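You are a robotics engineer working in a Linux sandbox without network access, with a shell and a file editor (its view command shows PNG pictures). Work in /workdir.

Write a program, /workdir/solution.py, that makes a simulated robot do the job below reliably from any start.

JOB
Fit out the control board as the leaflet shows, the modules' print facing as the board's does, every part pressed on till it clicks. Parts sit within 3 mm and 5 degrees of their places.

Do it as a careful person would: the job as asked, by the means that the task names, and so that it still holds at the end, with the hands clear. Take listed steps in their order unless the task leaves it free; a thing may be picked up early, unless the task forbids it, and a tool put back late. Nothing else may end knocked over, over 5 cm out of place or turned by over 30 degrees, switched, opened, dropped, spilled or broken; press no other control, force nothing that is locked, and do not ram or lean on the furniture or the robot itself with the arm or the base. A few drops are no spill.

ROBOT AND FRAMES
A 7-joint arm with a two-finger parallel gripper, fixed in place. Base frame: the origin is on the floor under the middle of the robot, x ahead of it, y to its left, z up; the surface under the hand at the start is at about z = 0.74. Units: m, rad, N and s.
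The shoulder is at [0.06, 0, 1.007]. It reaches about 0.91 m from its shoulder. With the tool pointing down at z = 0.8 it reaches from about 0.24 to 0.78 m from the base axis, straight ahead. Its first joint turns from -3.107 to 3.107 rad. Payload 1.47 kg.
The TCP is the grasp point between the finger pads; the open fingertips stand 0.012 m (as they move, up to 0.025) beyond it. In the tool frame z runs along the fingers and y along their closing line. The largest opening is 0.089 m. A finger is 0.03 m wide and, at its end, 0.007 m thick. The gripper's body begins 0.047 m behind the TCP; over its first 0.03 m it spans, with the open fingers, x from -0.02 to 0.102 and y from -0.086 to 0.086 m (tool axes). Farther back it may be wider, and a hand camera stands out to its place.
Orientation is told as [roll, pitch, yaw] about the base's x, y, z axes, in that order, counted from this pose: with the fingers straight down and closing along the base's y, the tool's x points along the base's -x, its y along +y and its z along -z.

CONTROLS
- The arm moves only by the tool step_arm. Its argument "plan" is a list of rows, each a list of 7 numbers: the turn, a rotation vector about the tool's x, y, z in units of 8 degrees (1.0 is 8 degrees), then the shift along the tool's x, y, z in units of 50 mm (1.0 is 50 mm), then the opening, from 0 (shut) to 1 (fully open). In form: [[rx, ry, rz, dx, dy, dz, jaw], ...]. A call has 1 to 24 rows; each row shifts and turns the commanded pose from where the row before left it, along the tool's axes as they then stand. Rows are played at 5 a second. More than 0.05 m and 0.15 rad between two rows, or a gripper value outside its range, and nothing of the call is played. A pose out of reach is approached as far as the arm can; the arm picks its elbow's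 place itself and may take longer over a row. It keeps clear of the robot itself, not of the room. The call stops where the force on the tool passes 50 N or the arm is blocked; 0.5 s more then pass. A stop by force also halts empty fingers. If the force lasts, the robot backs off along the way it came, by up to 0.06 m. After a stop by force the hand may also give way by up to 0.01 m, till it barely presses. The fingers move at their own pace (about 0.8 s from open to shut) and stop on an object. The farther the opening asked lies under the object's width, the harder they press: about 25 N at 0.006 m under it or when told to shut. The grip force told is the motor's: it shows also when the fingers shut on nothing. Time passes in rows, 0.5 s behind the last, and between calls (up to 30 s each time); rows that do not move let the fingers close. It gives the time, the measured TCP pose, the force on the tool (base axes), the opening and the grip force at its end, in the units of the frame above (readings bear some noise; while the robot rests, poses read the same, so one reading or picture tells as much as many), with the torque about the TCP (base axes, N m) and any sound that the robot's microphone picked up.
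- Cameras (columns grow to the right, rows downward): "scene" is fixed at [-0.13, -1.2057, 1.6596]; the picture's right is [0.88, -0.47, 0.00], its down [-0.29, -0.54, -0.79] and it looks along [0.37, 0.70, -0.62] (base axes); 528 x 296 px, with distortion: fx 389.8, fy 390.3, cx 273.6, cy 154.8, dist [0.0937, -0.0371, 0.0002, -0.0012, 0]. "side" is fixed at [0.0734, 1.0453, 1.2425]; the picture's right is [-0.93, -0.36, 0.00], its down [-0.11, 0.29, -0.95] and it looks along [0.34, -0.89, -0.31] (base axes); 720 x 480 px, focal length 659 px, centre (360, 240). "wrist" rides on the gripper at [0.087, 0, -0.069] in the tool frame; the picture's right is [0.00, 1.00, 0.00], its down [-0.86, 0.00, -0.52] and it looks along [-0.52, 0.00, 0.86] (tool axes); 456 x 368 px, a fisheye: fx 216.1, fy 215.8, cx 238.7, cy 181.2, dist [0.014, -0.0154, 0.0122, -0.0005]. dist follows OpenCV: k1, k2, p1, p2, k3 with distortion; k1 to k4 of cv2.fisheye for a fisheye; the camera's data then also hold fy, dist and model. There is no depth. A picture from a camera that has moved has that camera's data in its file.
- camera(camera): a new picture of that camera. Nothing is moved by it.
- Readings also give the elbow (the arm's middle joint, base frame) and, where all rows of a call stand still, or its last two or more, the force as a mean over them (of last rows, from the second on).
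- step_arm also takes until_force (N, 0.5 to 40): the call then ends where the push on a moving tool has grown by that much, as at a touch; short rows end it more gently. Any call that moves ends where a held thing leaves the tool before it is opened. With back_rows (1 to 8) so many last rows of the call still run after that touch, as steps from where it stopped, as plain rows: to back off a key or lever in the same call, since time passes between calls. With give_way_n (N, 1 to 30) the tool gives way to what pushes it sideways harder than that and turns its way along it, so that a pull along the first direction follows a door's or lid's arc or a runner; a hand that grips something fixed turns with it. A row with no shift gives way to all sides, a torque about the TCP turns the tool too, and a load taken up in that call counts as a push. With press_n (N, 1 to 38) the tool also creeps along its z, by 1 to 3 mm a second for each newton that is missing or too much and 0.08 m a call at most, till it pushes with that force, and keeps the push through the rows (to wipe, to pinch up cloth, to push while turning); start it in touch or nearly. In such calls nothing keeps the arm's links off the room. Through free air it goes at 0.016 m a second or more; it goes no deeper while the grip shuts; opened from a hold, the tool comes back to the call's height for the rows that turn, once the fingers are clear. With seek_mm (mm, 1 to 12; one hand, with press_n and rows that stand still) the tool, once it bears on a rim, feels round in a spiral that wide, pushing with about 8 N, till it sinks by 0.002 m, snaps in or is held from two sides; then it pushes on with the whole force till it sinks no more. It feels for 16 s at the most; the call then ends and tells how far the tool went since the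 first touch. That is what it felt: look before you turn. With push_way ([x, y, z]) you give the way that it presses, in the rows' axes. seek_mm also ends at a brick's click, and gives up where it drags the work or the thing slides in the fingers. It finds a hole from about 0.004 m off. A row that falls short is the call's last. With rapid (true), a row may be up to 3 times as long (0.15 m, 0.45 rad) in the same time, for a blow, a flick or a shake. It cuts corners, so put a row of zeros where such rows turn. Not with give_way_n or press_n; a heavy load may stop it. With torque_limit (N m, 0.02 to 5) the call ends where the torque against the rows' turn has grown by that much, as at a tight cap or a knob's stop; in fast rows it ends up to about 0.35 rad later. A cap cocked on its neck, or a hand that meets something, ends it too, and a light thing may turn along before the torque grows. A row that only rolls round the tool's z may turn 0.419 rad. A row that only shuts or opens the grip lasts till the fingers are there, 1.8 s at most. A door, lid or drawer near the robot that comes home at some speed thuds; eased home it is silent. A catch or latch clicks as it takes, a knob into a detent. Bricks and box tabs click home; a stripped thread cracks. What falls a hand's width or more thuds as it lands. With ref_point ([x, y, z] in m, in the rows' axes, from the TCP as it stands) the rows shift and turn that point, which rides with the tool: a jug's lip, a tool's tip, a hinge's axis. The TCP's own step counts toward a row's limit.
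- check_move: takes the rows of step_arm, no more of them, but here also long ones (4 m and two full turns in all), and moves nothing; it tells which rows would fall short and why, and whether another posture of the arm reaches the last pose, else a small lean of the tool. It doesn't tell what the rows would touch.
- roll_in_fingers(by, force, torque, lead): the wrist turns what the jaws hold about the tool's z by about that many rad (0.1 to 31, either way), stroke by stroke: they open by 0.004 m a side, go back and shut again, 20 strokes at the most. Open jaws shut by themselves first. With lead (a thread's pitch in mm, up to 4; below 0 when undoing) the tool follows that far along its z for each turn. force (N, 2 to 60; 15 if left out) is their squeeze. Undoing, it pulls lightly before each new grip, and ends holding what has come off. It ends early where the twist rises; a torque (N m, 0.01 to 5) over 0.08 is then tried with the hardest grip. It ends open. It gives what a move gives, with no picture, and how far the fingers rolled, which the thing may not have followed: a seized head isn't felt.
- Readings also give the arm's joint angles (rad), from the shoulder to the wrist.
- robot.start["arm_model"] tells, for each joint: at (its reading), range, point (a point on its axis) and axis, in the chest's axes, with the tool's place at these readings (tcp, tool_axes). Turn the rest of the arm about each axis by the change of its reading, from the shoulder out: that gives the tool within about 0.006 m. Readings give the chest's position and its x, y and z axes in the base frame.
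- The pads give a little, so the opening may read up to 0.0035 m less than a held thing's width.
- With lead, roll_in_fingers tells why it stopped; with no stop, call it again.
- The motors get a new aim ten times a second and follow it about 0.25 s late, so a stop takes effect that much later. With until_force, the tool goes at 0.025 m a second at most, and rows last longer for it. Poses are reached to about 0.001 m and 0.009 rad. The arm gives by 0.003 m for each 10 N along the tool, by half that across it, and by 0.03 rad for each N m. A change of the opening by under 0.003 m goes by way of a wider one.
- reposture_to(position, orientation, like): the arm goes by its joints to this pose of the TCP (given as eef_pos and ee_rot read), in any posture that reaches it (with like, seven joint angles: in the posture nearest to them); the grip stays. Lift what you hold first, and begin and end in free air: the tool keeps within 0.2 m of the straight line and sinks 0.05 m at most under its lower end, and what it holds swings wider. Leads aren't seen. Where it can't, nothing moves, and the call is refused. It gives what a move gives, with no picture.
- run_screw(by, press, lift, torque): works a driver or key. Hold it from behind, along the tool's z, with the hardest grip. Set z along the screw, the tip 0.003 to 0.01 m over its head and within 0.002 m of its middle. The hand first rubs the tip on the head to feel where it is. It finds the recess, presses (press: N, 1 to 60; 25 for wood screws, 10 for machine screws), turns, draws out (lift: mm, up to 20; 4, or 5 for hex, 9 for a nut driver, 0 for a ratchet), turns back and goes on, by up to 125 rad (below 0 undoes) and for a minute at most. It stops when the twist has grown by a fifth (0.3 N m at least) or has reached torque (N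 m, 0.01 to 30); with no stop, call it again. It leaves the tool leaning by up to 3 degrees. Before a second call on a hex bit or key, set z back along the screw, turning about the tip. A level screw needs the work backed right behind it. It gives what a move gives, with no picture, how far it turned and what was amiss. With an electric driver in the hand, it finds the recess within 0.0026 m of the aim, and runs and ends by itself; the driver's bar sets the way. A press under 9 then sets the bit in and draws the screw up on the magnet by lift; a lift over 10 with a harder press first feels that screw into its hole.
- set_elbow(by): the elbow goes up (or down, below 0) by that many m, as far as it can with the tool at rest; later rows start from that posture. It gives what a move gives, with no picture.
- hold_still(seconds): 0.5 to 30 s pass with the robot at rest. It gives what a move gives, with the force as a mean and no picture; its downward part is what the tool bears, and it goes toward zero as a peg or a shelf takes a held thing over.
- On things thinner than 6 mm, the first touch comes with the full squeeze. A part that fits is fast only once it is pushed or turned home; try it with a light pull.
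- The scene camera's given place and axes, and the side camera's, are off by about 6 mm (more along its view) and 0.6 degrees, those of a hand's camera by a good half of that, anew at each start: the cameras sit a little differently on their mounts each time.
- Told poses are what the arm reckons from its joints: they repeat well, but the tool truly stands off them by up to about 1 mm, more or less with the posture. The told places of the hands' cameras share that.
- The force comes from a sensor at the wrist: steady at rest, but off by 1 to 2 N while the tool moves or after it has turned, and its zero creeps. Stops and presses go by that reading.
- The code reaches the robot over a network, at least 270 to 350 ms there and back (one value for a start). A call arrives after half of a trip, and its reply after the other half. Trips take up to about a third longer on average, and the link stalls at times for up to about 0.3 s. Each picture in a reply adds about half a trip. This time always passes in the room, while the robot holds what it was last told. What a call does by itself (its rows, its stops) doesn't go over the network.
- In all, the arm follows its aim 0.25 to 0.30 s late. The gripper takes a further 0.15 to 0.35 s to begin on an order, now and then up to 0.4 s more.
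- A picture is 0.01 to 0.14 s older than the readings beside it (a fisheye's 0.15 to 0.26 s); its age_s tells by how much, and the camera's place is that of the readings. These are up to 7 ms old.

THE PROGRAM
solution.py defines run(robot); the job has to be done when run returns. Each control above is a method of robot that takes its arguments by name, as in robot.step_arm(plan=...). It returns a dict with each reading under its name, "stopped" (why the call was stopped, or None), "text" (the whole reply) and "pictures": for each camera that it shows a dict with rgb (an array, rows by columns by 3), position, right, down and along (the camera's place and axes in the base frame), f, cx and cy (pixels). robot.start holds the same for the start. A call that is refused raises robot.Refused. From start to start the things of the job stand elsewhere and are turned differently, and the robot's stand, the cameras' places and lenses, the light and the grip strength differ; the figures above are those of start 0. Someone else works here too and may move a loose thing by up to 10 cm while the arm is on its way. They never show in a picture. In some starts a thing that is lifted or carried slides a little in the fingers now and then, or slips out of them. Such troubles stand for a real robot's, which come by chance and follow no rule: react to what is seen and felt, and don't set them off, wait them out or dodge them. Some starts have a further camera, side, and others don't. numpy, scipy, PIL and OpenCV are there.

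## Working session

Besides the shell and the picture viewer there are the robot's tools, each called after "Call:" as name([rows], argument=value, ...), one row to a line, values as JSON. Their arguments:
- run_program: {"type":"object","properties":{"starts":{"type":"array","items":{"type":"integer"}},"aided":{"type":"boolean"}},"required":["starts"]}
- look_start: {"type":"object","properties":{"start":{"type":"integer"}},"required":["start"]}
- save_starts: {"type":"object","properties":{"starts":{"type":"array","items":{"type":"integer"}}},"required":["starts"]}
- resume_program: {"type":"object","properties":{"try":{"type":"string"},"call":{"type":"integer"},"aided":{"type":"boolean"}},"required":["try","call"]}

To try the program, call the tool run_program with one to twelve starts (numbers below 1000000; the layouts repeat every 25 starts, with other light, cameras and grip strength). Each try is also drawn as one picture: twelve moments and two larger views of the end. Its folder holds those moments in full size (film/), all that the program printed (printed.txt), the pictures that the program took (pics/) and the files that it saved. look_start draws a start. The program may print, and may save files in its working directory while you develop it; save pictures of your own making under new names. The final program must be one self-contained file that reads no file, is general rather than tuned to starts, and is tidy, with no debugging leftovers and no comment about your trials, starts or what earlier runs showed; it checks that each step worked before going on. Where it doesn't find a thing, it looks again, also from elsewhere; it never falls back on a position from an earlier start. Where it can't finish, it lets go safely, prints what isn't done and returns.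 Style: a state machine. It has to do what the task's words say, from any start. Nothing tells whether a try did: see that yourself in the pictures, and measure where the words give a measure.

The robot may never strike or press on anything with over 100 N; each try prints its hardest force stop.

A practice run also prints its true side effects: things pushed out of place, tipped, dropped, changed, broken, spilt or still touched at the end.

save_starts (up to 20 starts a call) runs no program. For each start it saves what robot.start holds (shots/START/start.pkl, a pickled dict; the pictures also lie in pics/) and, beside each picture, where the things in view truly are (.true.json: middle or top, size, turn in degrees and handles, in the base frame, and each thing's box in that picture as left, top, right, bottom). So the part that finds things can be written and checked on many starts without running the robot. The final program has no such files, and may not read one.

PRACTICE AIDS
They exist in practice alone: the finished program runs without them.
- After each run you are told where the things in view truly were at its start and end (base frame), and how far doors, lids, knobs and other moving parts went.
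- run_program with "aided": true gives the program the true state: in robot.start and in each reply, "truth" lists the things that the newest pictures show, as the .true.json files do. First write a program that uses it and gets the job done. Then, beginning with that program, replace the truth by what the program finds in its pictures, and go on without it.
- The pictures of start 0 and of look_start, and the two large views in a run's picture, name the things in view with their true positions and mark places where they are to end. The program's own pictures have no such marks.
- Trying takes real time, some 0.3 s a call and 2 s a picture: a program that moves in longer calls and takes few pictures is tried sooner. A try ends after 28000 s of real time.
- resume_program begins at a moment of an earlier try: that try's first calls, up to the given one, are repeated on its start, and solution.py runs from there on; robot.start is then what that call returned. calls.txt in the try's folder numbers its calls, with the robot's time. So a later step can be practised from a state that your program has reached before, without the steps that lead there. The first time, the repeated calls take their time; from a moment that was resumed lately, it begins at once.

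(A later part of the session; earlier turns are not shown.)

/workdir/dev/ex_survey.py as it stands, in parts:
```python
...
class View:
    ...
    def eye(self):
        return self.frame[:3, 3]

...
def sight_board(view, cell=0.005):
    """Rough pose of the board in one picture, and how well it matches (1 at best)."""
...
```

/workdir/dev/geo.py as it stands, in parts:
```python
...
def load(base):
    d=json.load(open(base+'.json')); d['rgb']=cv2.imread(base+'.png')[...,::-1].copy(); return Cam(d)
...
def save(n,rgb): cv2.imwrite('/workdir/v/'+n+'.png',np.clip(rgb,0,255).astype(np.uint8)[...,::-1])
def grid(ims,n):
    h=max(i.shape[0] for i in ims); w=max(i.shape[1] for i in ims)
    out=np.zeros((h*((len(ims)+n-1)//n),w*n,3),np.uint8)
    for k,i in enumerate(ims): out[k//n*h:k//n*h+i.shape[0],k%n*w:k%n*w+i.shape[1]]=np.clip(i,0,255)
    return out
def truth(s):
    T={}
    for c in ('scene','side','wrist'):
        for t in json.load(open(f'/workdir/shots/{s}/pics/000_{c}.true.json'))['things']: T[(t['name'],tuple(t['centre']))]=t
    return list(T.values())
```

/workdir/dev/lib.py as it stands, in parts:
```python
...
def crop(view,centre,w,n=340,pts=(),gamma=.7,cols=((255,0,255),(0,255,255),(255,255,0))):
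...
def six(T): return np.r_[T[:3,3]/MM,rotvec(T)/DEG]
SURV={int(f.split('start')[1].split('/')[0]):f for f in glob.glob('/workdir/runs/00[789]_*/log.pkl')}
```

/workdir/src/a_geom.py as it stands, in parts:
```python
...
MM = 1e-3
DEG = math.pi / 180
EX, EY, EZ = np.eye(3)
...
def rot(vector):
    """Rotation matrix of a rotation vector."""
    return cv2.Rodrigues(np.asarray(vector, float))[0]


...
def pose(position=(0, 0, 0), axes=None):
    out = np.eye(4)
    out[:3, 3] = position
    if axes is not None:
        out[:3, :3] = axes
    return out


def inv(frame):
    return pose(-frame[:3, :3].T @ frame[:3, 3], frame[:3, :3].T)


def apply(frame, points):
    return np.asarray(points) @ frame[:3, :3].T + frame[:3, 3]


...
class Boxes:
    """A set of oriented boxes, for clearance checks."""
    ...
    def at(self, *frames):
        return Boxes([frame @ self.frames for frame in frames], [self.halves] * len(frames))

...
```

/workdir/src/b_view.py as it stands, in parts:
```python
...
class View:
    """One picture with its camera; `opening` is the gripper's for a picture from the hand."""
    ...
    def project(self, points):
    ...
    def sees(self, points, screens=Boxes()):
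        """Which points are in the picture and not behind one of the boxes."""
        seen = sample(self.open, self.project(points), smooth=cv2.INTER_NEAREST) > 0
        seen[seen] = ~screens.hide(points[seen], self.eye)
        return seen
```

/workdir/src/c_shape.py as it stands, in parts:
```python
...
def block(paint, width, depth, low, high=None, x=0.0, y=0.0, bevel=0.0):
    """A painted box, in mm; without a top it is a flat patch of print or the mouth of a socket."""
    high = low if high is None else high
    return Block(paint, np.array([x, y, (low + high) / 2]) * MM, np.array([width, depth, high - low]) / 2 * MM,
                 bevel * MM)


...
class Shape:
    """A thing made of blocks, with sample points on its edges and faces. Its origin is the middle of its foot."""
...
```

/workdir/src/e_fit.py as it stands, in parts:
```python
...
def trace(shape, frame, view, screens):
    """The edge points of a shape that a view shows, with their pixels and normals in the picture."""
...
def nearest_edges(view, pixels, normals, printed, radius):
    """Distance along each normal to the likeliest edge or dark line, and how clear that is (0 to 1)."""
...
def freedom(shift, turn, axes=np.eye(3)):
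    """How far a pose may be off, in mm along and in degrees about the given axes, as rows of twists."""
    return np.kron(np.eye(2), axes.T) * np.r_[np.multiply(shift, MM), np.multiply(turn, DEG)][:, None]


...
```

View /workdir/v/a.png

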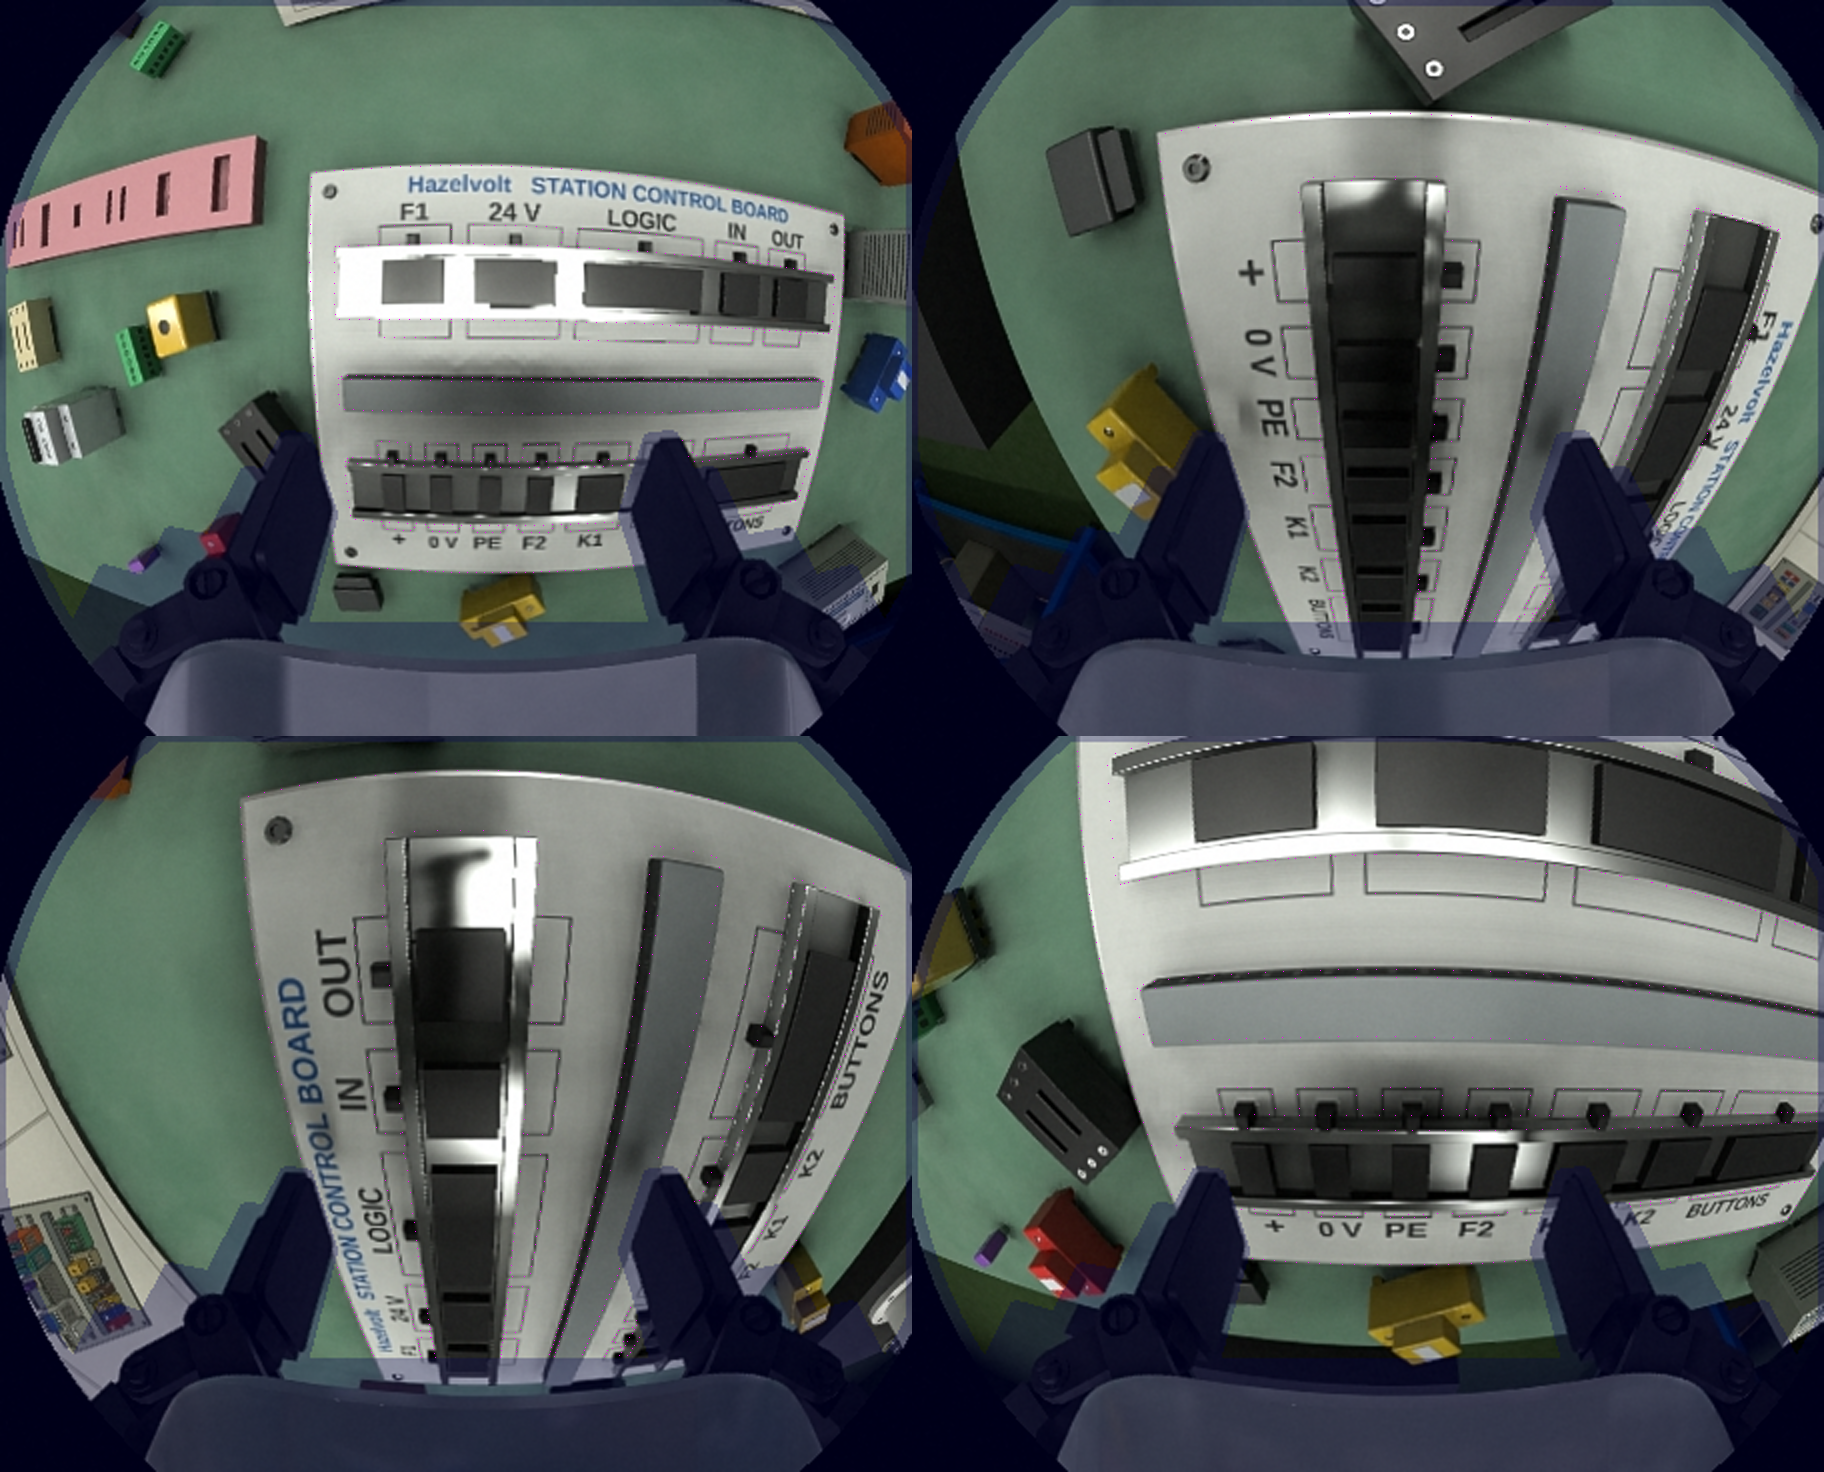

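```bash
cd /workdir && cat > src/d_parts.py <<'E'


# --------------------------------------------------------------------------- the kit, as the leaflet shows it

def module(paint, width, height, *details, bevel=0.0):
    """A rail module: a body on two lips, of which the far one is notched for the board's key peg."""
    stub = width / 2 - 5
    return Shape(block(paint, width, 50, 4.5, height, bevel=bevel), block(paint, width - 2, 4, 0, 4.5, y=-20.5),
                 *[block(paint, stub, 4, 0, 4.5, x=side * (4 + stub / 2), y=20.5) for side in (-1, 1)], *details)


def terminal(paint):
    return module(paint, 18, 31.5, block(paint, 18, 24, 31.5, 43.5, bevel=1), block("white", 14, 8, 43.6), bevel=1)


def io_module(paint):
    return module(paint, 30, 56.5, block(paint, 10, 30, 56.5, x=4))


def relay_base(paint):
    return module(paint, 32, 26.5, *[block("any", 4, 21, 26.5, x=x) for x in (-7, 7)])


BREAKER = module("white", 36, 48.5, block("white", 36, 28, 48.5, 63, bevel=1),
                 block("black", 30, 7, 63, 69.5, y=-8, bevel=1), bevel=1)
SUPPLY = module("metal", 46, 70.5, block("label", 43, 33, 70.6), bevel=1)
LOGIC = module("grey", 70, 60.5, block("any", 7, 15, 60.5, x=23), block("label", 42, 9, 60.6, x=-11, y=11.5),
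               block("white", 28, 9, 60.6, x=-16.5, y=-10.5))
FUSE_BASE = module("brown", 20, 30.5, block("brown", 9, 25, 30.5))
BUTTONS = module("green", 66, 26.5, block("circuit", 63, 47, 26.5, 28), block("black", 60, 10, 28, 37, y=17, bevel=1),
                 *[block("black", 16, 16, 28, 33, x=x, y=-5) for x in (-16, 16)],
                 block("green", 11, 11, 33, 39.5, x=-16, y=-5, bevel=3),
                 block("red", 11, 11, 33, 39.5, x=16, y=-5, bevel=3), bevel=1)
PLUG = Shape(block("green", 14, 35, 8, 24, bevel=1), block("green", 9, 29, 0, 8))
MEMORY = Shape(block("purple", 10, 20, 7, 31, bevel=1.5), block("metal", 6, 14, 0, 7))
RELAY = Shape(block("amber", 24, 30, 11, 41, bevel=1.5), block("black", 24, 30, 7, 11), block("any", 16, 20, 0, 7),
              block("black", 7, 7, 41.1))
FUSE = Shape(block("black", 14, 28, 8, 30, bevel=1), block("black", 8, 24, 0, 8))
E
cat > dev/meas.py <<'E'
def measure(shape,F,views,moves,screens=Boxes(),radii=(3,2,1.5,1.5,1.2,1.2),prior=1.5,sym=True):
    import copy
    for rad in radii:
        F,q=fit(shape,F,views,moves,screens,radii=(rad,rad))
        nb=len(shape.blocks); A=[];b=[];w=[]
        for k,bl in enumerate(shape.blocks):
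            s=copy.copy(shape); t=Shape(bl,block('any',1,1,-999,-998),pitch=.0015); keep=t.edges[0][:,2]>-.5; s.edges=[c[keep] for c in t.edges]
            for v in views:
                P,px,n,pr=trace(s,F,v,screens)
                if not len(P): continue
                off,cl=nearest_edges(v,px,n,pr,rad)
                loc=apply(inv(F),P)-bl.middle
                pull=np.stack([np.sum((v.project(P+F[:3,i]*1e-5)-px)*n,1)*100 for i in range(3)],1)
                d=bl.half-abs(loc); al=d.argmax(1) if bl.half[2]>0 else d[:,:2].argmax(1)
                J=np.zeros((len(P),nb,2,3)); J[:,k,0]=pull; J[:,k,1]=pull*np.sign(loc)*(bl.half>0); J[np.arange(len(P)),k,:,al]=0
                if sym: J[:,k,0]*=(bl.middle!=0)
                A.append(J.reshape(len(P),-1)); b.append(off); w.append(cl)
        A,b,w=map(np.concatenate,(A,b,w)); x=np.zeros(A.shape[1])
        for _ in range(4):
            ww=w/(1+((b-A@x)/(.7*rad))**2)**2; H=A.T@(A*ww[:,None])+np.eye(len(x))/prior**2*4; x=np.linalg.solve(H,A.T@(ww*b))
        x=x.reshape(nb,2,3)*MM
        shape=Shape(*[Block(bl.paint,bl.middle+d[0],np.where(bl.half>0,np.maximum(bl.half+d[1],.0003),0),bl.bevel) for bl,d in zip(shape.blocks,x)])
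    return shape,F,q
def tell(s,s0):
    for b,a in zip(s.blocks,s0.blocks):
        f=lambda b:np.round(np.r_[2*b.half[:2],b.middle[2]-b.half[2],b.middle[2]+b.half[2],b.middle[:2]]/MM,1)
        print('    ',b.paint,f(b),'was',f(a))
E
cat > dev/t_meas.py <<'E'
exec(open('/workdir/dev/lib.py').read()); exec(open('meas.py').read())
L=pickle.load(open('../runs/005_start17/log.pkl','rb'))
C=pose(np.array([-1.47,0.08,0.7])*MM,rot(np.array([-.46,.02,-.33])*DEG))
th=truth(17)
S=[BREAKER,SUPPLY,LOGIC,io_module('teal'),io_module('orange'),terminal('red'),terminal('blue'),terminal('yellow'),FUSE_BASE,relay_base('black'),relay_base('cream'),BUTTONS,PLUG,PLUG,MEMORY,RELAY]
V=[View(e['pic'],e['width'],C) for e in L]
Fs=[pose([*t['centre'][:2],.74],rot(EZ*t['yaw']*DEG)) for t in th]
B=pose([.4504,-.1501,.74],rot(EZ*-90*DEG)); BB=Boxes([B@pose([0,0,.006])],[[.16,.115,.0055]])
ims=[]
for i in map(int,sys.argv[1:]):
    s,F=S[i],Fs[i]; c=apply(F,s.middle)
    scr=BB
    for j in range(16):
        if j!=i and np.linalg.norm(Fs[j][:3,3]-c)<.25: scr=scr+S[j].boxes.at(Fs[j])
    vs=sorted([v for v in V if v.sees(c[None],scr)[0] and np.linalg.norm(v.eye-c)<.22],key=lambda v:np.linalg.norm(v.eye-c))[:12]
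    s2,F2,q=measure(s,F,vs,freedom([3,3,.001],[.001,.001,3]),scr)
    F1,q1=fit(s,F,vs,freedom([3,3,.001],[.001,.001,3]),scr)
    print(i,th[i]['name'],len(vs),six(inv(F)@F2),round(q1,2),round(q,2)); tell(s2,s)
    ims+=[crop(v,c,np.linalg.norm(s.half)*2.3,380,[trace(s,F1,v,scr)[0]]) for v in (vs*3)[:5]]
save('a',grid(ims,5))
E
cd dev && time python3 t_meas.py 3 4 5 6 7 8 9 10 1 2 13 | cut -c1-110; python3 t_meas.py 0 11 12 14 15 | cut -c1-110
```

```text
3 input module 10 [-0.18 -0.12  0.   -0.    0.   -0.18] 0.61 0.68
     teal [29.6 49.7  4.7 56.5  0.   0. ] was [30.  50.   4.5 56.5  0.   0. ]
     teal [ 29.1   5.1  -0.5   4.1   0.  -20.8] was [ 28.    4.    0.    4.5   0.  -20.5]
     teal [11.1  3.9  1.2  4.5 -8.9 20.4] was [10.   4.   0.   4.5 -9.  20.5]
     teal [12.1  4.4  0.9  3.3  8.6 20.4] was [10.   4.   0.   4.5  9.  20.5]
     teal [ 9.8 31.2 56.9 56.9  4.3  0. ] was [10.  30.  56.5 56.5  4.   0. ]
4 output module 7 [-0.09 -0.61 -0.    0.    0.   -0.26] 0.67 0.73
     orange [29.8 49.8  4.7 56.4  0.   0. ] was [30.  50.   4.5 56.5  0.   0. ]
     orange [ 29.    5.3  -1.    4.7   0.  -20.8] was [ 28.    4.    0.    4.5   0.  -20.5]
     orange [10.4  4.7 -0.8  4.5 -9.3 21.1] was [10.   4.   0.   4.5 -9.  20.5]
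     orange [10.4  4.3 -0.7  4.5  9.3 21.4] was [10.   4.   0.   4.5  9.  20.5]
     orange [ 9.8 31.3 56.4 56.4  4.3  0. ] was [10.  30.  56.5 56.5  4.   0. ]
5 terminal block 12 [ 0.02 -1.02 -0.    0.    0.    0.3 ] 0.51 0.73
     red [17.7 49.8  4.5 30.2  0.   0. ] was [18.  50.   4.5 31.5  0.   0. ]
     red [ 16.9   4.3  -0.8   4.6   0.  -21.1] was [ 16.    4.    0.    4.5   0.  -20.5]
     red [ 2.3  4.9 -1.4  4.5 -6.8 21.2] was [ 4.   4.   0.   4.5 -6.  20.5]
     red [ 3.1  4.1 -1.1  4.2  6.4 21.5] was [ 4.   4.   0.   4.5  6.  20.5]
     red [18.1 24.2 30.6 42.4  0.   0. ] was [18.  24.  31.5 43.5  0.   0. ]
     white [14.1  8.1 43.1 43.1  0.   0. ] was [14.   8.  43.6 43.6  0.   0. ]
6 terminal block 8 [ 0.07 -0.12 -0.   -0.    0.   -0.05] 0.52 0.68
     blue [17.7 49.6  4.4 30.3  0.   0. ] was [18.  50.   4.5 31.5  0.   0. ]
     blue [ 17.3   4.2  -1.    5.5   0.  -21.2] was [ 16.    4.    0.    4.5   0.  -20.5]
     blue [ 4.3  5.  -1.   4.5 -6.4 20.6] was [ 4.   4.   0.   4.5 -6.  20.5]
     blue [ 4.1  4.8 -0.9  4.9  6.5 20.9] was [ 4.   4.   0.   4.5  6.  20.5]
     blue [18.  23.7 30.4 42.3  0.   0. ] was [18.  24.  31.5 43.5  0.   0. ]
     white [14.1  8.2 43.1 43.1  0.   0. ] was [14.   8.  43.6 43.6  0.   0. ]
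7 terminal block 9 [-0.43  0.14 -0.    0.   -0.    0.03] 0.54 0.7
     yellow [17.6 49.9  4.7 30.2  0.   0. ] was [18.  50.   4.5 31.5  0.   0. ]
     yellow [ 17.2   5.1  -0.7   5.1   0.  -20.6] was [ 16.    4.    0.    4.5   0.  -20.5]
     yellow [ 1.4  1.5  0.1  4.5 -7.3 21.8] was [ 4.   4.   0.   4.5 -6.  20.5]
     yellow [ 4.4  4.5 -1.   4.5  6.6 20.8] was [ 4.   4.   0.   4.5  6.  20.5]
     yellow [18.4 23.9 30.6 42.5  0.   0. ] was [18.  24.  31.5 43.5  0.   0. ]
     white [13.8  8.3 43.4 43.4  0.   0. ] was [14.   8.  43.6 43.6  0.   0. ]
8 fuse base 5 [-0.63 -0.57 -0.   -0.    0.    0.15] 0.6 0.67
     brown [19.7 49.9  4.6 30.2  0.   0. ] was [20.  50.   4.5 30.5  0.   0. ]
     brown [ 19.9   3.7  -0.8   3.6   0.  -21.3] was [ 18.    4.    0.    4.5   0.  -20.5]
     brown [ 5.2  4.8 -1.   4.5 -7.1 20.9] was [ 5.   4.   0.   4.5 -6.5 20.5]
     brown [ 5.4  4.  -1.1  4.7  6.8 21.3] was [ 5.   4.   0.   4.5  6.5 20.5]
     brown [ 9.2 25.1 30.2 30.2  0.   0. ] was [ 9.  25.  30.5 30.5  0.   0. ]
9 relay base 12 [-0.27  0.02 -0.    0.    0.   -0.13] 0.66 0.74
     black [31.8 49.8  4.7 26.2  0.   0. ] was [32.  50.   4.5 26.5  0.   0. ]
     black [ 31.1   3.9  -0.8   4.1   0.  -21.3] was [ 30.    4.    0.    4.5   0.  -20.5]
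     black [11.4  4.1 -0.8  4.5 -9.7 21.4] was [11.   4.   0.   4.5 -9.5 20.5]
     black [11.4  4.1 -0.9  4.5  9.7 21.4] was [11.   4.   0.   4.5  9.5 20.5]
     any [ 3.7 21.4 26.3 26.3 -7.   0. ] was [ 4.  21.  26.5 26.5 -7.   0. ]
     any [ 3.7 21.5 26.2 26.2  6.9  0. ] was [ 4.  21.  26.5 26.5  7.   0. ]
10 relay base 9 [-0.37 -0.39 -0.    0.    0.   -0.3 ] 0.65 0.74
     cream [31.8 49.8  4.5 26.2  0.   0. ] was [32.  50.   4.5 26.5  0.   0. ]
     cream [ 31.8   5.2   2.5   4.9   0.  -20.6] was [ 30.    4.    0.    4.5   0.  -20.5]
     cream [12.5  4.4 -1.3  4.9 -9.4 20.6] was [11.   4.   0.   4.5 -9.5 20.5]
     cream [11.2  5.1 -0.7  4.5  9.8 21.2] was [11.   4.   0.   4.5  9.5 20.5]
     any [ 3.5 21.2 26.2 26.2 -6.9  0. ] was [ 4.  21.  26.5 26.5 -7.   0. ]
     any [ 3.6 21.1 26.1 26.1  7.1  0. ] was [ 4.  21.  26.5 26.5  7.   0. ]
1 power supply 12 [ 0.5  -0.12  0.    0.   -0.   -0.04] 0.55 0.65
     metal [45.8 49.7  4.8 70.4  0.   0. ] was [46.  50.   4.5 70.5  0.   0. ]
     metal [ 44.7   5.1  -0.7   4.7   0.  -20.9] was [ 44.    4.    0.    4.5   0.  -20.5]
     metal [ 18.4   5.2  -1.2   4.5 -13.1  20.7] was [ 18.    4.    0.    4.5 -13.   20.5]
     metal [18.4  5.1 -1.2  4.8 13.2 20.8] was [18.   4.   0.   4.5 13.  20.5]
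     label [43.6 32.  71.  71.   0.   0. ] was [43.  33.  70.6 70.6  0.   0. ]
2 logic controller 6 [ 0.39  0.45 -0.    0.    0.    0.41] 0.59 0.67
     grey [70.3 49.6  4.6 60.2  0.   0. ] was [70.  50.   4.5 60.5  0.   0. ]
     grey [ 72.6   4.8   2.7   4.5   0.  -20.3] was [ 68.    4.    0.    4.5   0.  -20.5]
     grey [ 30.9   5.2  -1.3   4.5 -19.1  20.7] was [ 30.    4.    0.    4.5 -19.   20.5]
     grey [30.8  4.3 -1.2  4.5 19.3 21.2] was [30.   4.   0.   4.5 19.  20.5]
     any [ 7.4 14.4 60.2 60.2 22.9  0. ] was [ 7.  15.  60.5 60.5 23.   0. ]
     label [ 41.9   8.8  60.7  60.7 -11.   11.2] was [ 42.    9.   60.6  60.6 -11.   11.5]
     white [ 27.8   8.7  60.3  60.3 -16.7 -10.4] was [ 28.    9.   60.6  60.6 -16.5 -10.5]
13 terminal plug 12 [-0.1  -0.31 -0.   -0.    0.   -0.24] 0.56 0.7
     green [13.8 34.9  6.2 23.9  0.   0. ] was [14. 35.  8. 24.  0.  0.]
     green [ 8.9 29.9 -0.3  8.   0.   0. ] was [ 9. 29.  0.  8.  0.  0.]
0 circuit breaker 12 [-0.45 -0.62 -0.    0.   -0.   -0.81] 0.54 0.65
     white [35.8 49.7  4.6 47.8  0.   0. ] was [36.  50.   4.5 48.5  0.   0. ]
     white [ 34.8   5.   -1.1   4.9   0.  -20.9] was [ 34.    4.    0.    4.5   0.  -20.5]
     white [ 13.9   4.4  -1.    4.2 -10.6  20.9] was [ 13.    4.    0.    4.5 -10.5  20.5]
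     white [15.5  3.2  2.   4.2 11.6 20. ] was [13.   4.   0.   4.5 10.5 20.5]
     white [36.  27.8 48.4 61.9  0.   0. ] was [36.  28.  48.5 63.   0.   0. ]
     black [29.4  6.6 62.6 68.5  0.  -7.4] was [30.   7.  63.  69.5  0.  -8. ]
11 button board 8 [-0.03  0.18 -0.    0.    0.    0.28] 0.44 0.6
     green [65.8 49.5  4.9 26.3  0.   0. ] was [66.  50.   4.5 26.5  0.   0. ]
     green [ 65.1   5.1  -0.8   4.7   0.  -20.6] was [ 64.    4.    0.    4.5   0.  -20.5]
     green [ 28.7   5.2  -0.6   3.7 -18.4  20.8] was [ 28.    4.    0.    4.5 -18.   20.5]
     green [28.5  5.1 -0.9  4.8 18.2 20.8] was [28.   4.   0.   4.5 18.  20.5]
     circuit [62.7 44.4 26.8 27.4  0.   0. ] was [63.  47.  26.5 28.   0.   0. ]
     black [55.8 10.7 28.1 37.2  0.  16.6] was [60. 10. 28. 37.  0. 17.]
     black [ 15.5  15.8  28.6  33.2 -14.8  -4.8] was [ 16.  16.  28.  33. -16.  -5.]
     black [15.1 15.7 28.6 32.9 15.3 -4.8] was [16. 16. 28. 33. 16. -5.]
     green [ 12.1  11.9  32.8  40.  -15.9  -4.9] was [ 11.   11.   33.   39.5 -16.   -5. ]
     red [11.4 12.1 32.2 39.9 15.5 -4.9] was [11.  11.  33.  39.5 16.  -5. ]
12 terminal plug 5 [-0.3   0.62 -0.    0.   -0.   -0.47] 0.51 0.59
     green [13.9 34.8  6.2 23.9  0.   0. ] was [14. 35.  8. 24.  0.  0.]
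     green [ 9.3 30.1  0.5  8.   0.   0. ] was [ 9. 29.  0.  8.  0.  0.]
14 memory module 9 [-0.36 -0.25 -0.    0.   -0.    0.51] 0.53 0.71
     purple [ 9.9 19.5  6.2 29.7  0.   0. ] was [10. 20.  7. 31.  0.  0.]
     metal [ 6.2 14.  -0.5  7.   0.   0. ] was [ 6. 14.  0.  7.  0.  0.]
15 relay 11 [ 0.44 -1.01 -0.   -0.   -0.   -0.01] 0.45 0.65
     amber [23.2 28.9 11.  39.8  0.   0. ] was [24. 30. 11. 41.  0.  0.]
     black [23.7 29.3  6.2 12.   0.   0. ] was [24. 30.  7. 11.  0.  0.]
     any [15.7 20.1 -0.5  7.   0.   0. ] was [16. 20.  0.  7.  0.  0.]
     black [ 7.7  7.7 40.5 40.5  0.   0. ] was [ 7.   7.  41.1 41.1  0.   0. ]
real	0m9.348s
user	0m14.272s
sys	0m0.485s
```

View /workdir/v/a.png

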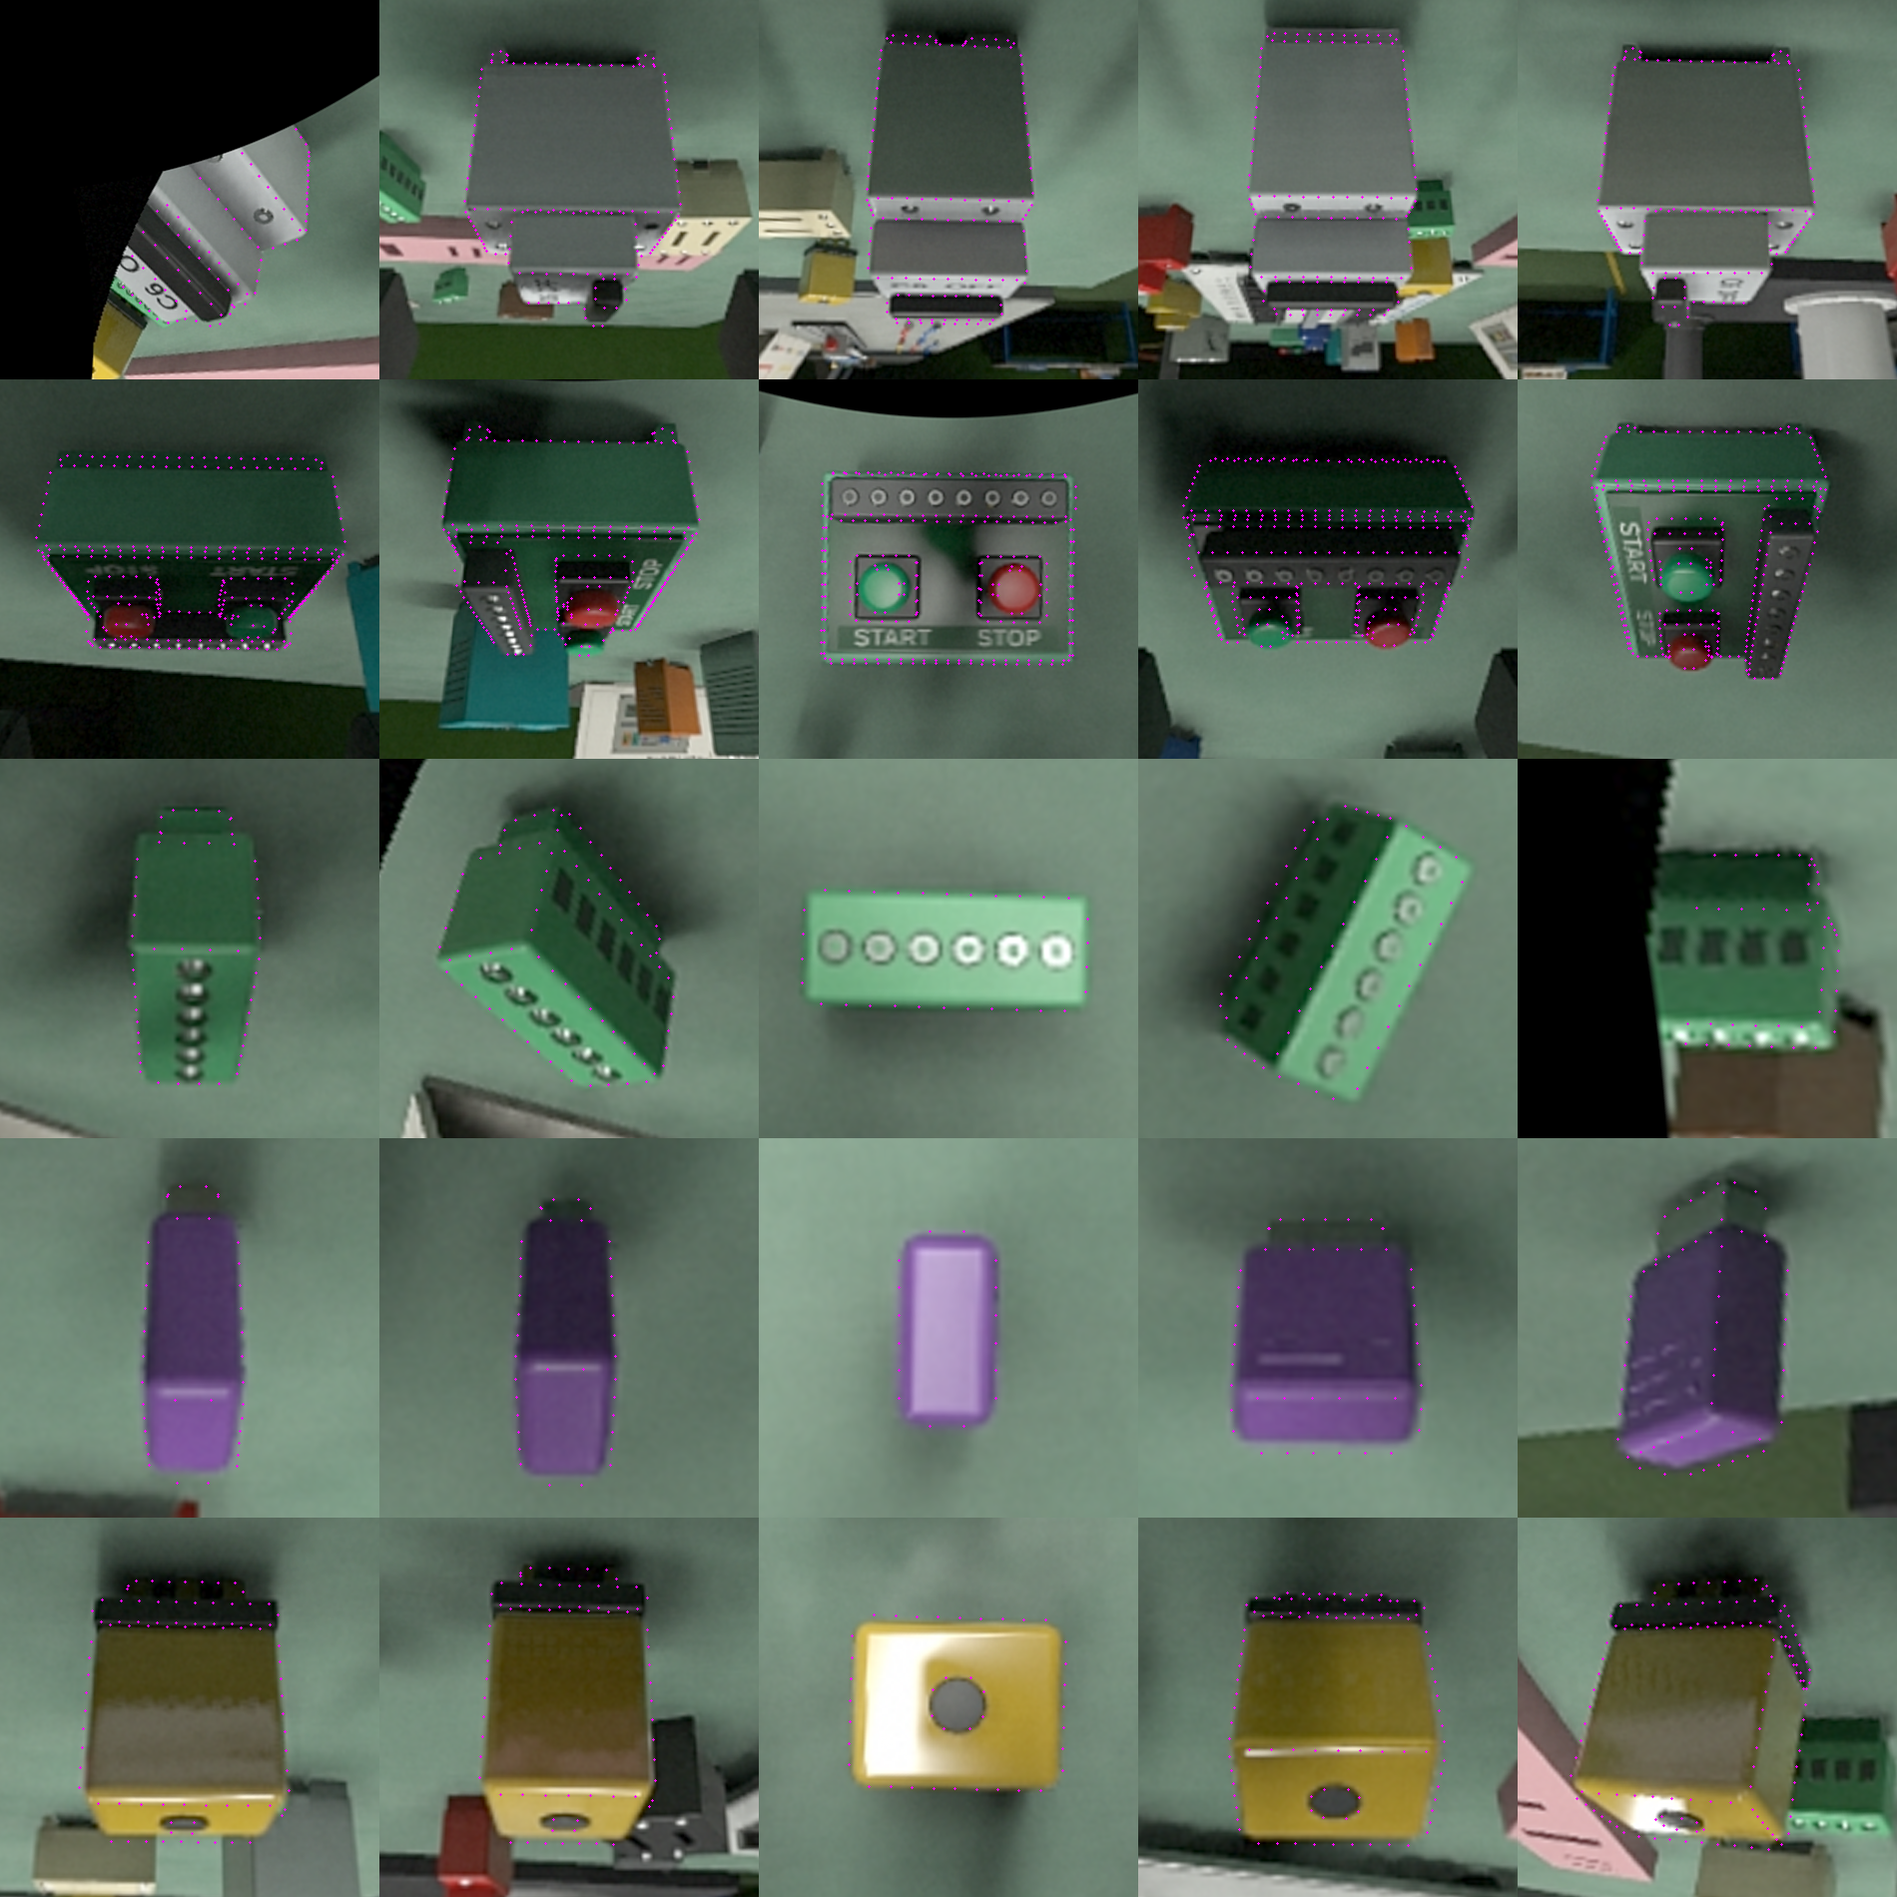

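```bash
cd /workdir && cat > src/d_parts.py <<'E'


# --------------------------------------------------------------------------- the kit, as the leaflet shows it

def module(paint, width, height, *details, bevel=0.3):
    """A rail module: a body on two lips, of which the far one is notched for the board's key peg."""
    stub = width / 2 - 4.5
    return Shape(block(paint, width, 50, 5.5, height, bevel=bevel), block(paint, width - 1, 4.4, 0, 5.5, y=-21.2),
                 *[block(paint, stub, 4.4, 0, 5.5, x=side * (4 + stub / 2), y=21.2) for side in (-1, 1)], *details)


def terminal(paint):
    return module(paint, 18, 31, block(paint, 18, 24, 31, 43.1, bevel=1), block("white", 14, 8, 43.8), bevel=1.2)


def io_module(paint):
    return module(paint, 30, 57.1, block("any", 10, 31.3, 57.1, x=4.3))


def relay_base(paint):
    return module(paint, 32, 27, *[block("any", 3.6, 21.3, 27, x=x) for x in (-7, 7)])


BREAKER = module("white", 36, 48.7, block("white", 36, 28, 48.7, 62.7, bevel=1.2),
                 block("black", 29.6, 6.8, 62.7, 69.3, y=-7.4, bevel=1), bevel=1.2)
SUPPLY = module("metal", 46, 71.1, block("label", 43.6, 32, 71.5), bevel=1.2)
LOGIC = module("grey", 70, 61, block("any", 7.3, 14.3, 61, x=23), block("slate", 42, 8.8, 61.3, x=-11, y=11.2),
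               block("white", 27.8, 8.7, 61.3, x=-16.7, y=-10.4))
FUSE_BASE = module("brown", 20, 31, block("any", 9.3, 25.3, 31))
BUTTONS = module("green", 66, 27, block("circuit", 62.7, 45, 28), block("black", 58, 10.6, 27, 38, y=16.6, bevel=1),
                 *[block("black", 15.4, 15.4, 27, 33.8, x=x, y=-4.8) for x in (-15.2, 15.2)],
                 block("green", 11.6, 11.6, 31, 40.4, x=-15.2, y=-4.8, bevel=3),
                 block("red", 11.6, 11.6, 31, 40.4, x=15.2, y=-4.8, bevel=3), bevel=1.2)
PLUG = Shape(block("green", 14, 35, 6.8, 24.7, bevel=1), block("green", 8.8, 30, 0, 6.8))
MEMORY = Shape(block("purple", 10, 20, 6.8, 30.7, bevel=2), block("metal", 6, 13.4, 0, 6.8), pitch=0.002)
RELAY = Shape(block("amber", 23.2, 29, 10.7, 40.7, bevel=1.8), block("black", 24, 29.8, 6.8, 10.7, bevel=0.5),
              block("any", 16, 20, 0, 6.8), block("black", 7.4, 7.4, 41.1))
FUSE = Shape(block("black", 14, 28, 6.8, 26.7, bevel=1), block("black", 8, 24, 0, 6.8))

Item = namedtuple("Item", "name shape host place")
KIT = (Item("circuit breaker", BREAKER, None, (-104, 56, 14)),
       Item("power supply", SUPPLY, None, (-55, 56, 14)),
       Item("logic controller", LOGIC, None, (11, 56, 14)),
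       Item("input module", io_module("teal"), None, (69, 56, 14)),
       Item("output module", io_module("orange"), None, (107, 56, 14)),
       Item("red terminal", terminal("red"), None, (-117, -56, 14)),
       Item("blue terminal", terminal("blue"), None, (-91, -56, 14)),
       Item("yellow terminal", terminal("yellow"), None, (-65, -56, 14)),
       Item("fuse base", FUSE_BASE, None, (-38, -56, 14)),
       Item("black relay base", relay_base("black"), None, (-4, -56, 14)),
       Item("cream relay base", relay_base("cream"), None, (36, -56, 14)),
       Item("button board", BUTTONS, None, (93, -56, 14)),
       Item("input plug", PLUG, "input module", (4.3, 0, 50.3)),
       Item("output plug", PLUG, "output module", (4.3, 0, 50.3)),
       Item("memory module", MEMORY, "logic controller", (23, 0, 54.3)),
       Item("relay K1", RELAY, "black relay base", (0, 0, 20.3)),
       Item("relay K2", RELAY, "cream relay base", (0, 0, 20.3)),
       Item("fuse", FUSE, "fuse base", (0, 0, 24.3)))

BOARD = Shape(block("plate", 320, 230, 0, 12, bevel=1), block("any", 286, 16, 12, 20),
              *[block("any", 286, 36, 12, 19.5, y=y) for y in (-56, 56)],
              *[block("line", 2 * item.shape.half[0] / MM, 56, 12, x=item.place[0], y=item.place[1])
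                for item in KIT if not item.host], pitch=0.005)
E
cat > dev/t_meas2.py <<'E'
exec(open('/workdir/dev/lib.py').read()); exec(open('meas.py').read())
L=pickle.load(open('../runs/005_start17/log.pkl','rb'))
C=pose(np.array([-1.47,0.08,0.7])*MM,rot(np.array([-.46,.02,-.33])*DEG))
V=[View(e['pic'],e['width'],C) for e in L]
B=pose([.4504,-.1501,.7393],rot(EZ*-90*DEG)); BB=BOARD.boxes.at(B)
s=Shape(*BOARD.blocks[:4])
vs=[v for v in V if np.linalg.norm(v.eye-B[:3,3])<.3]
s2,F2,q=measure(s,B,vs,freedom([.01]*3,[.001]*3)); print(len(vs),q); tell(s2,s)
ims=[]
F=B@pose([-.150,-.130,.007],rot(EZ*-90*DEG)@rot(EY*90*DEG)); s=FUSE; c=apply(F,s.middle)
vs=sorted([v for v in V if v.sees(c[None],BB)[0] and np.linalg.norm(v.eye-c)<.26],key=lambda v:np.linalg.norm(v.eye-c))[:12]
F,q=fit(s,F,vs,freedom([6,6,1],[.001,.001,9]),BB,radii=(6,5,4,3,2,1))
s2,F2,q=measure(s,F,vs,freedom([3,3,1],[.001,.001,3]),BB); print(len(vs),q,six(inv(B)@F2)); tell(s2,s)
ims+=[crop(v,c,np.linalg.norm(s.half)*2.5,300,[trace(s2,F2,v,BB)[0]]) for v in (vs*3)[:6]]
s=Shape(block('pink',280,50,0,12))
for c,w in ((apply(B,[-.3,.12,0]),.4),(apply(B,[0,.3,.1]),.8)):
    vs=[v for v in V if v.sees(c[None],BB)[0]]; vs=vs[::len(vs)//6][:6]
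    ims+=[crop(v,c,w,300) for v in vs]
L=pickle.load(open(SURV[13],'rb')); 
for st in (13,0,1,2,3,4):
    S=pickle.load(open(f'../shots/{st}/start.pkl','rb'))
    m,B=sight_board(View(S['pictures']['scene']))
    for k in S['pictures']:
        if k!='wrist': ims.append(crop(View(S['pictures'][k]),apply(B,[0,.33,.1]),.7,300))
save('a',grid(ims,6))
E
cd dev && python3 t_meas2.py
```

```text
44 0.7463303073204206
     plate [319.7 229.7  -2.3  11.6   0.    0. ] was [320. 230.   0.  12.   0.   0.]
     any [279.6  17.7  12.4  21.5   0.    0. ] was [286.  16.  12.  20.   0.   0.]
     any [283.6  34.8  12.   19.1   0.  -56. ] was [286.   36.   12.   19.5   0.  -56. ]
     any [283.3  34.7  11.9  19.2   0.   56.1] was [286.   36.   12.   19.5   0.   56. ]
12 0.7182900086029661 [-151.75 -127.      6.67   63.91   72.56  -63.91]
     black [13.4 29.7  7.1 26.8  0.   0. ] was [14.  28.   6.8 26.7  0.   0. ]
     black [ 6.  24.  -0.2  7.3  0.   0. ] was [ 8.  24.   0.   6.8  0.   0. ]
```

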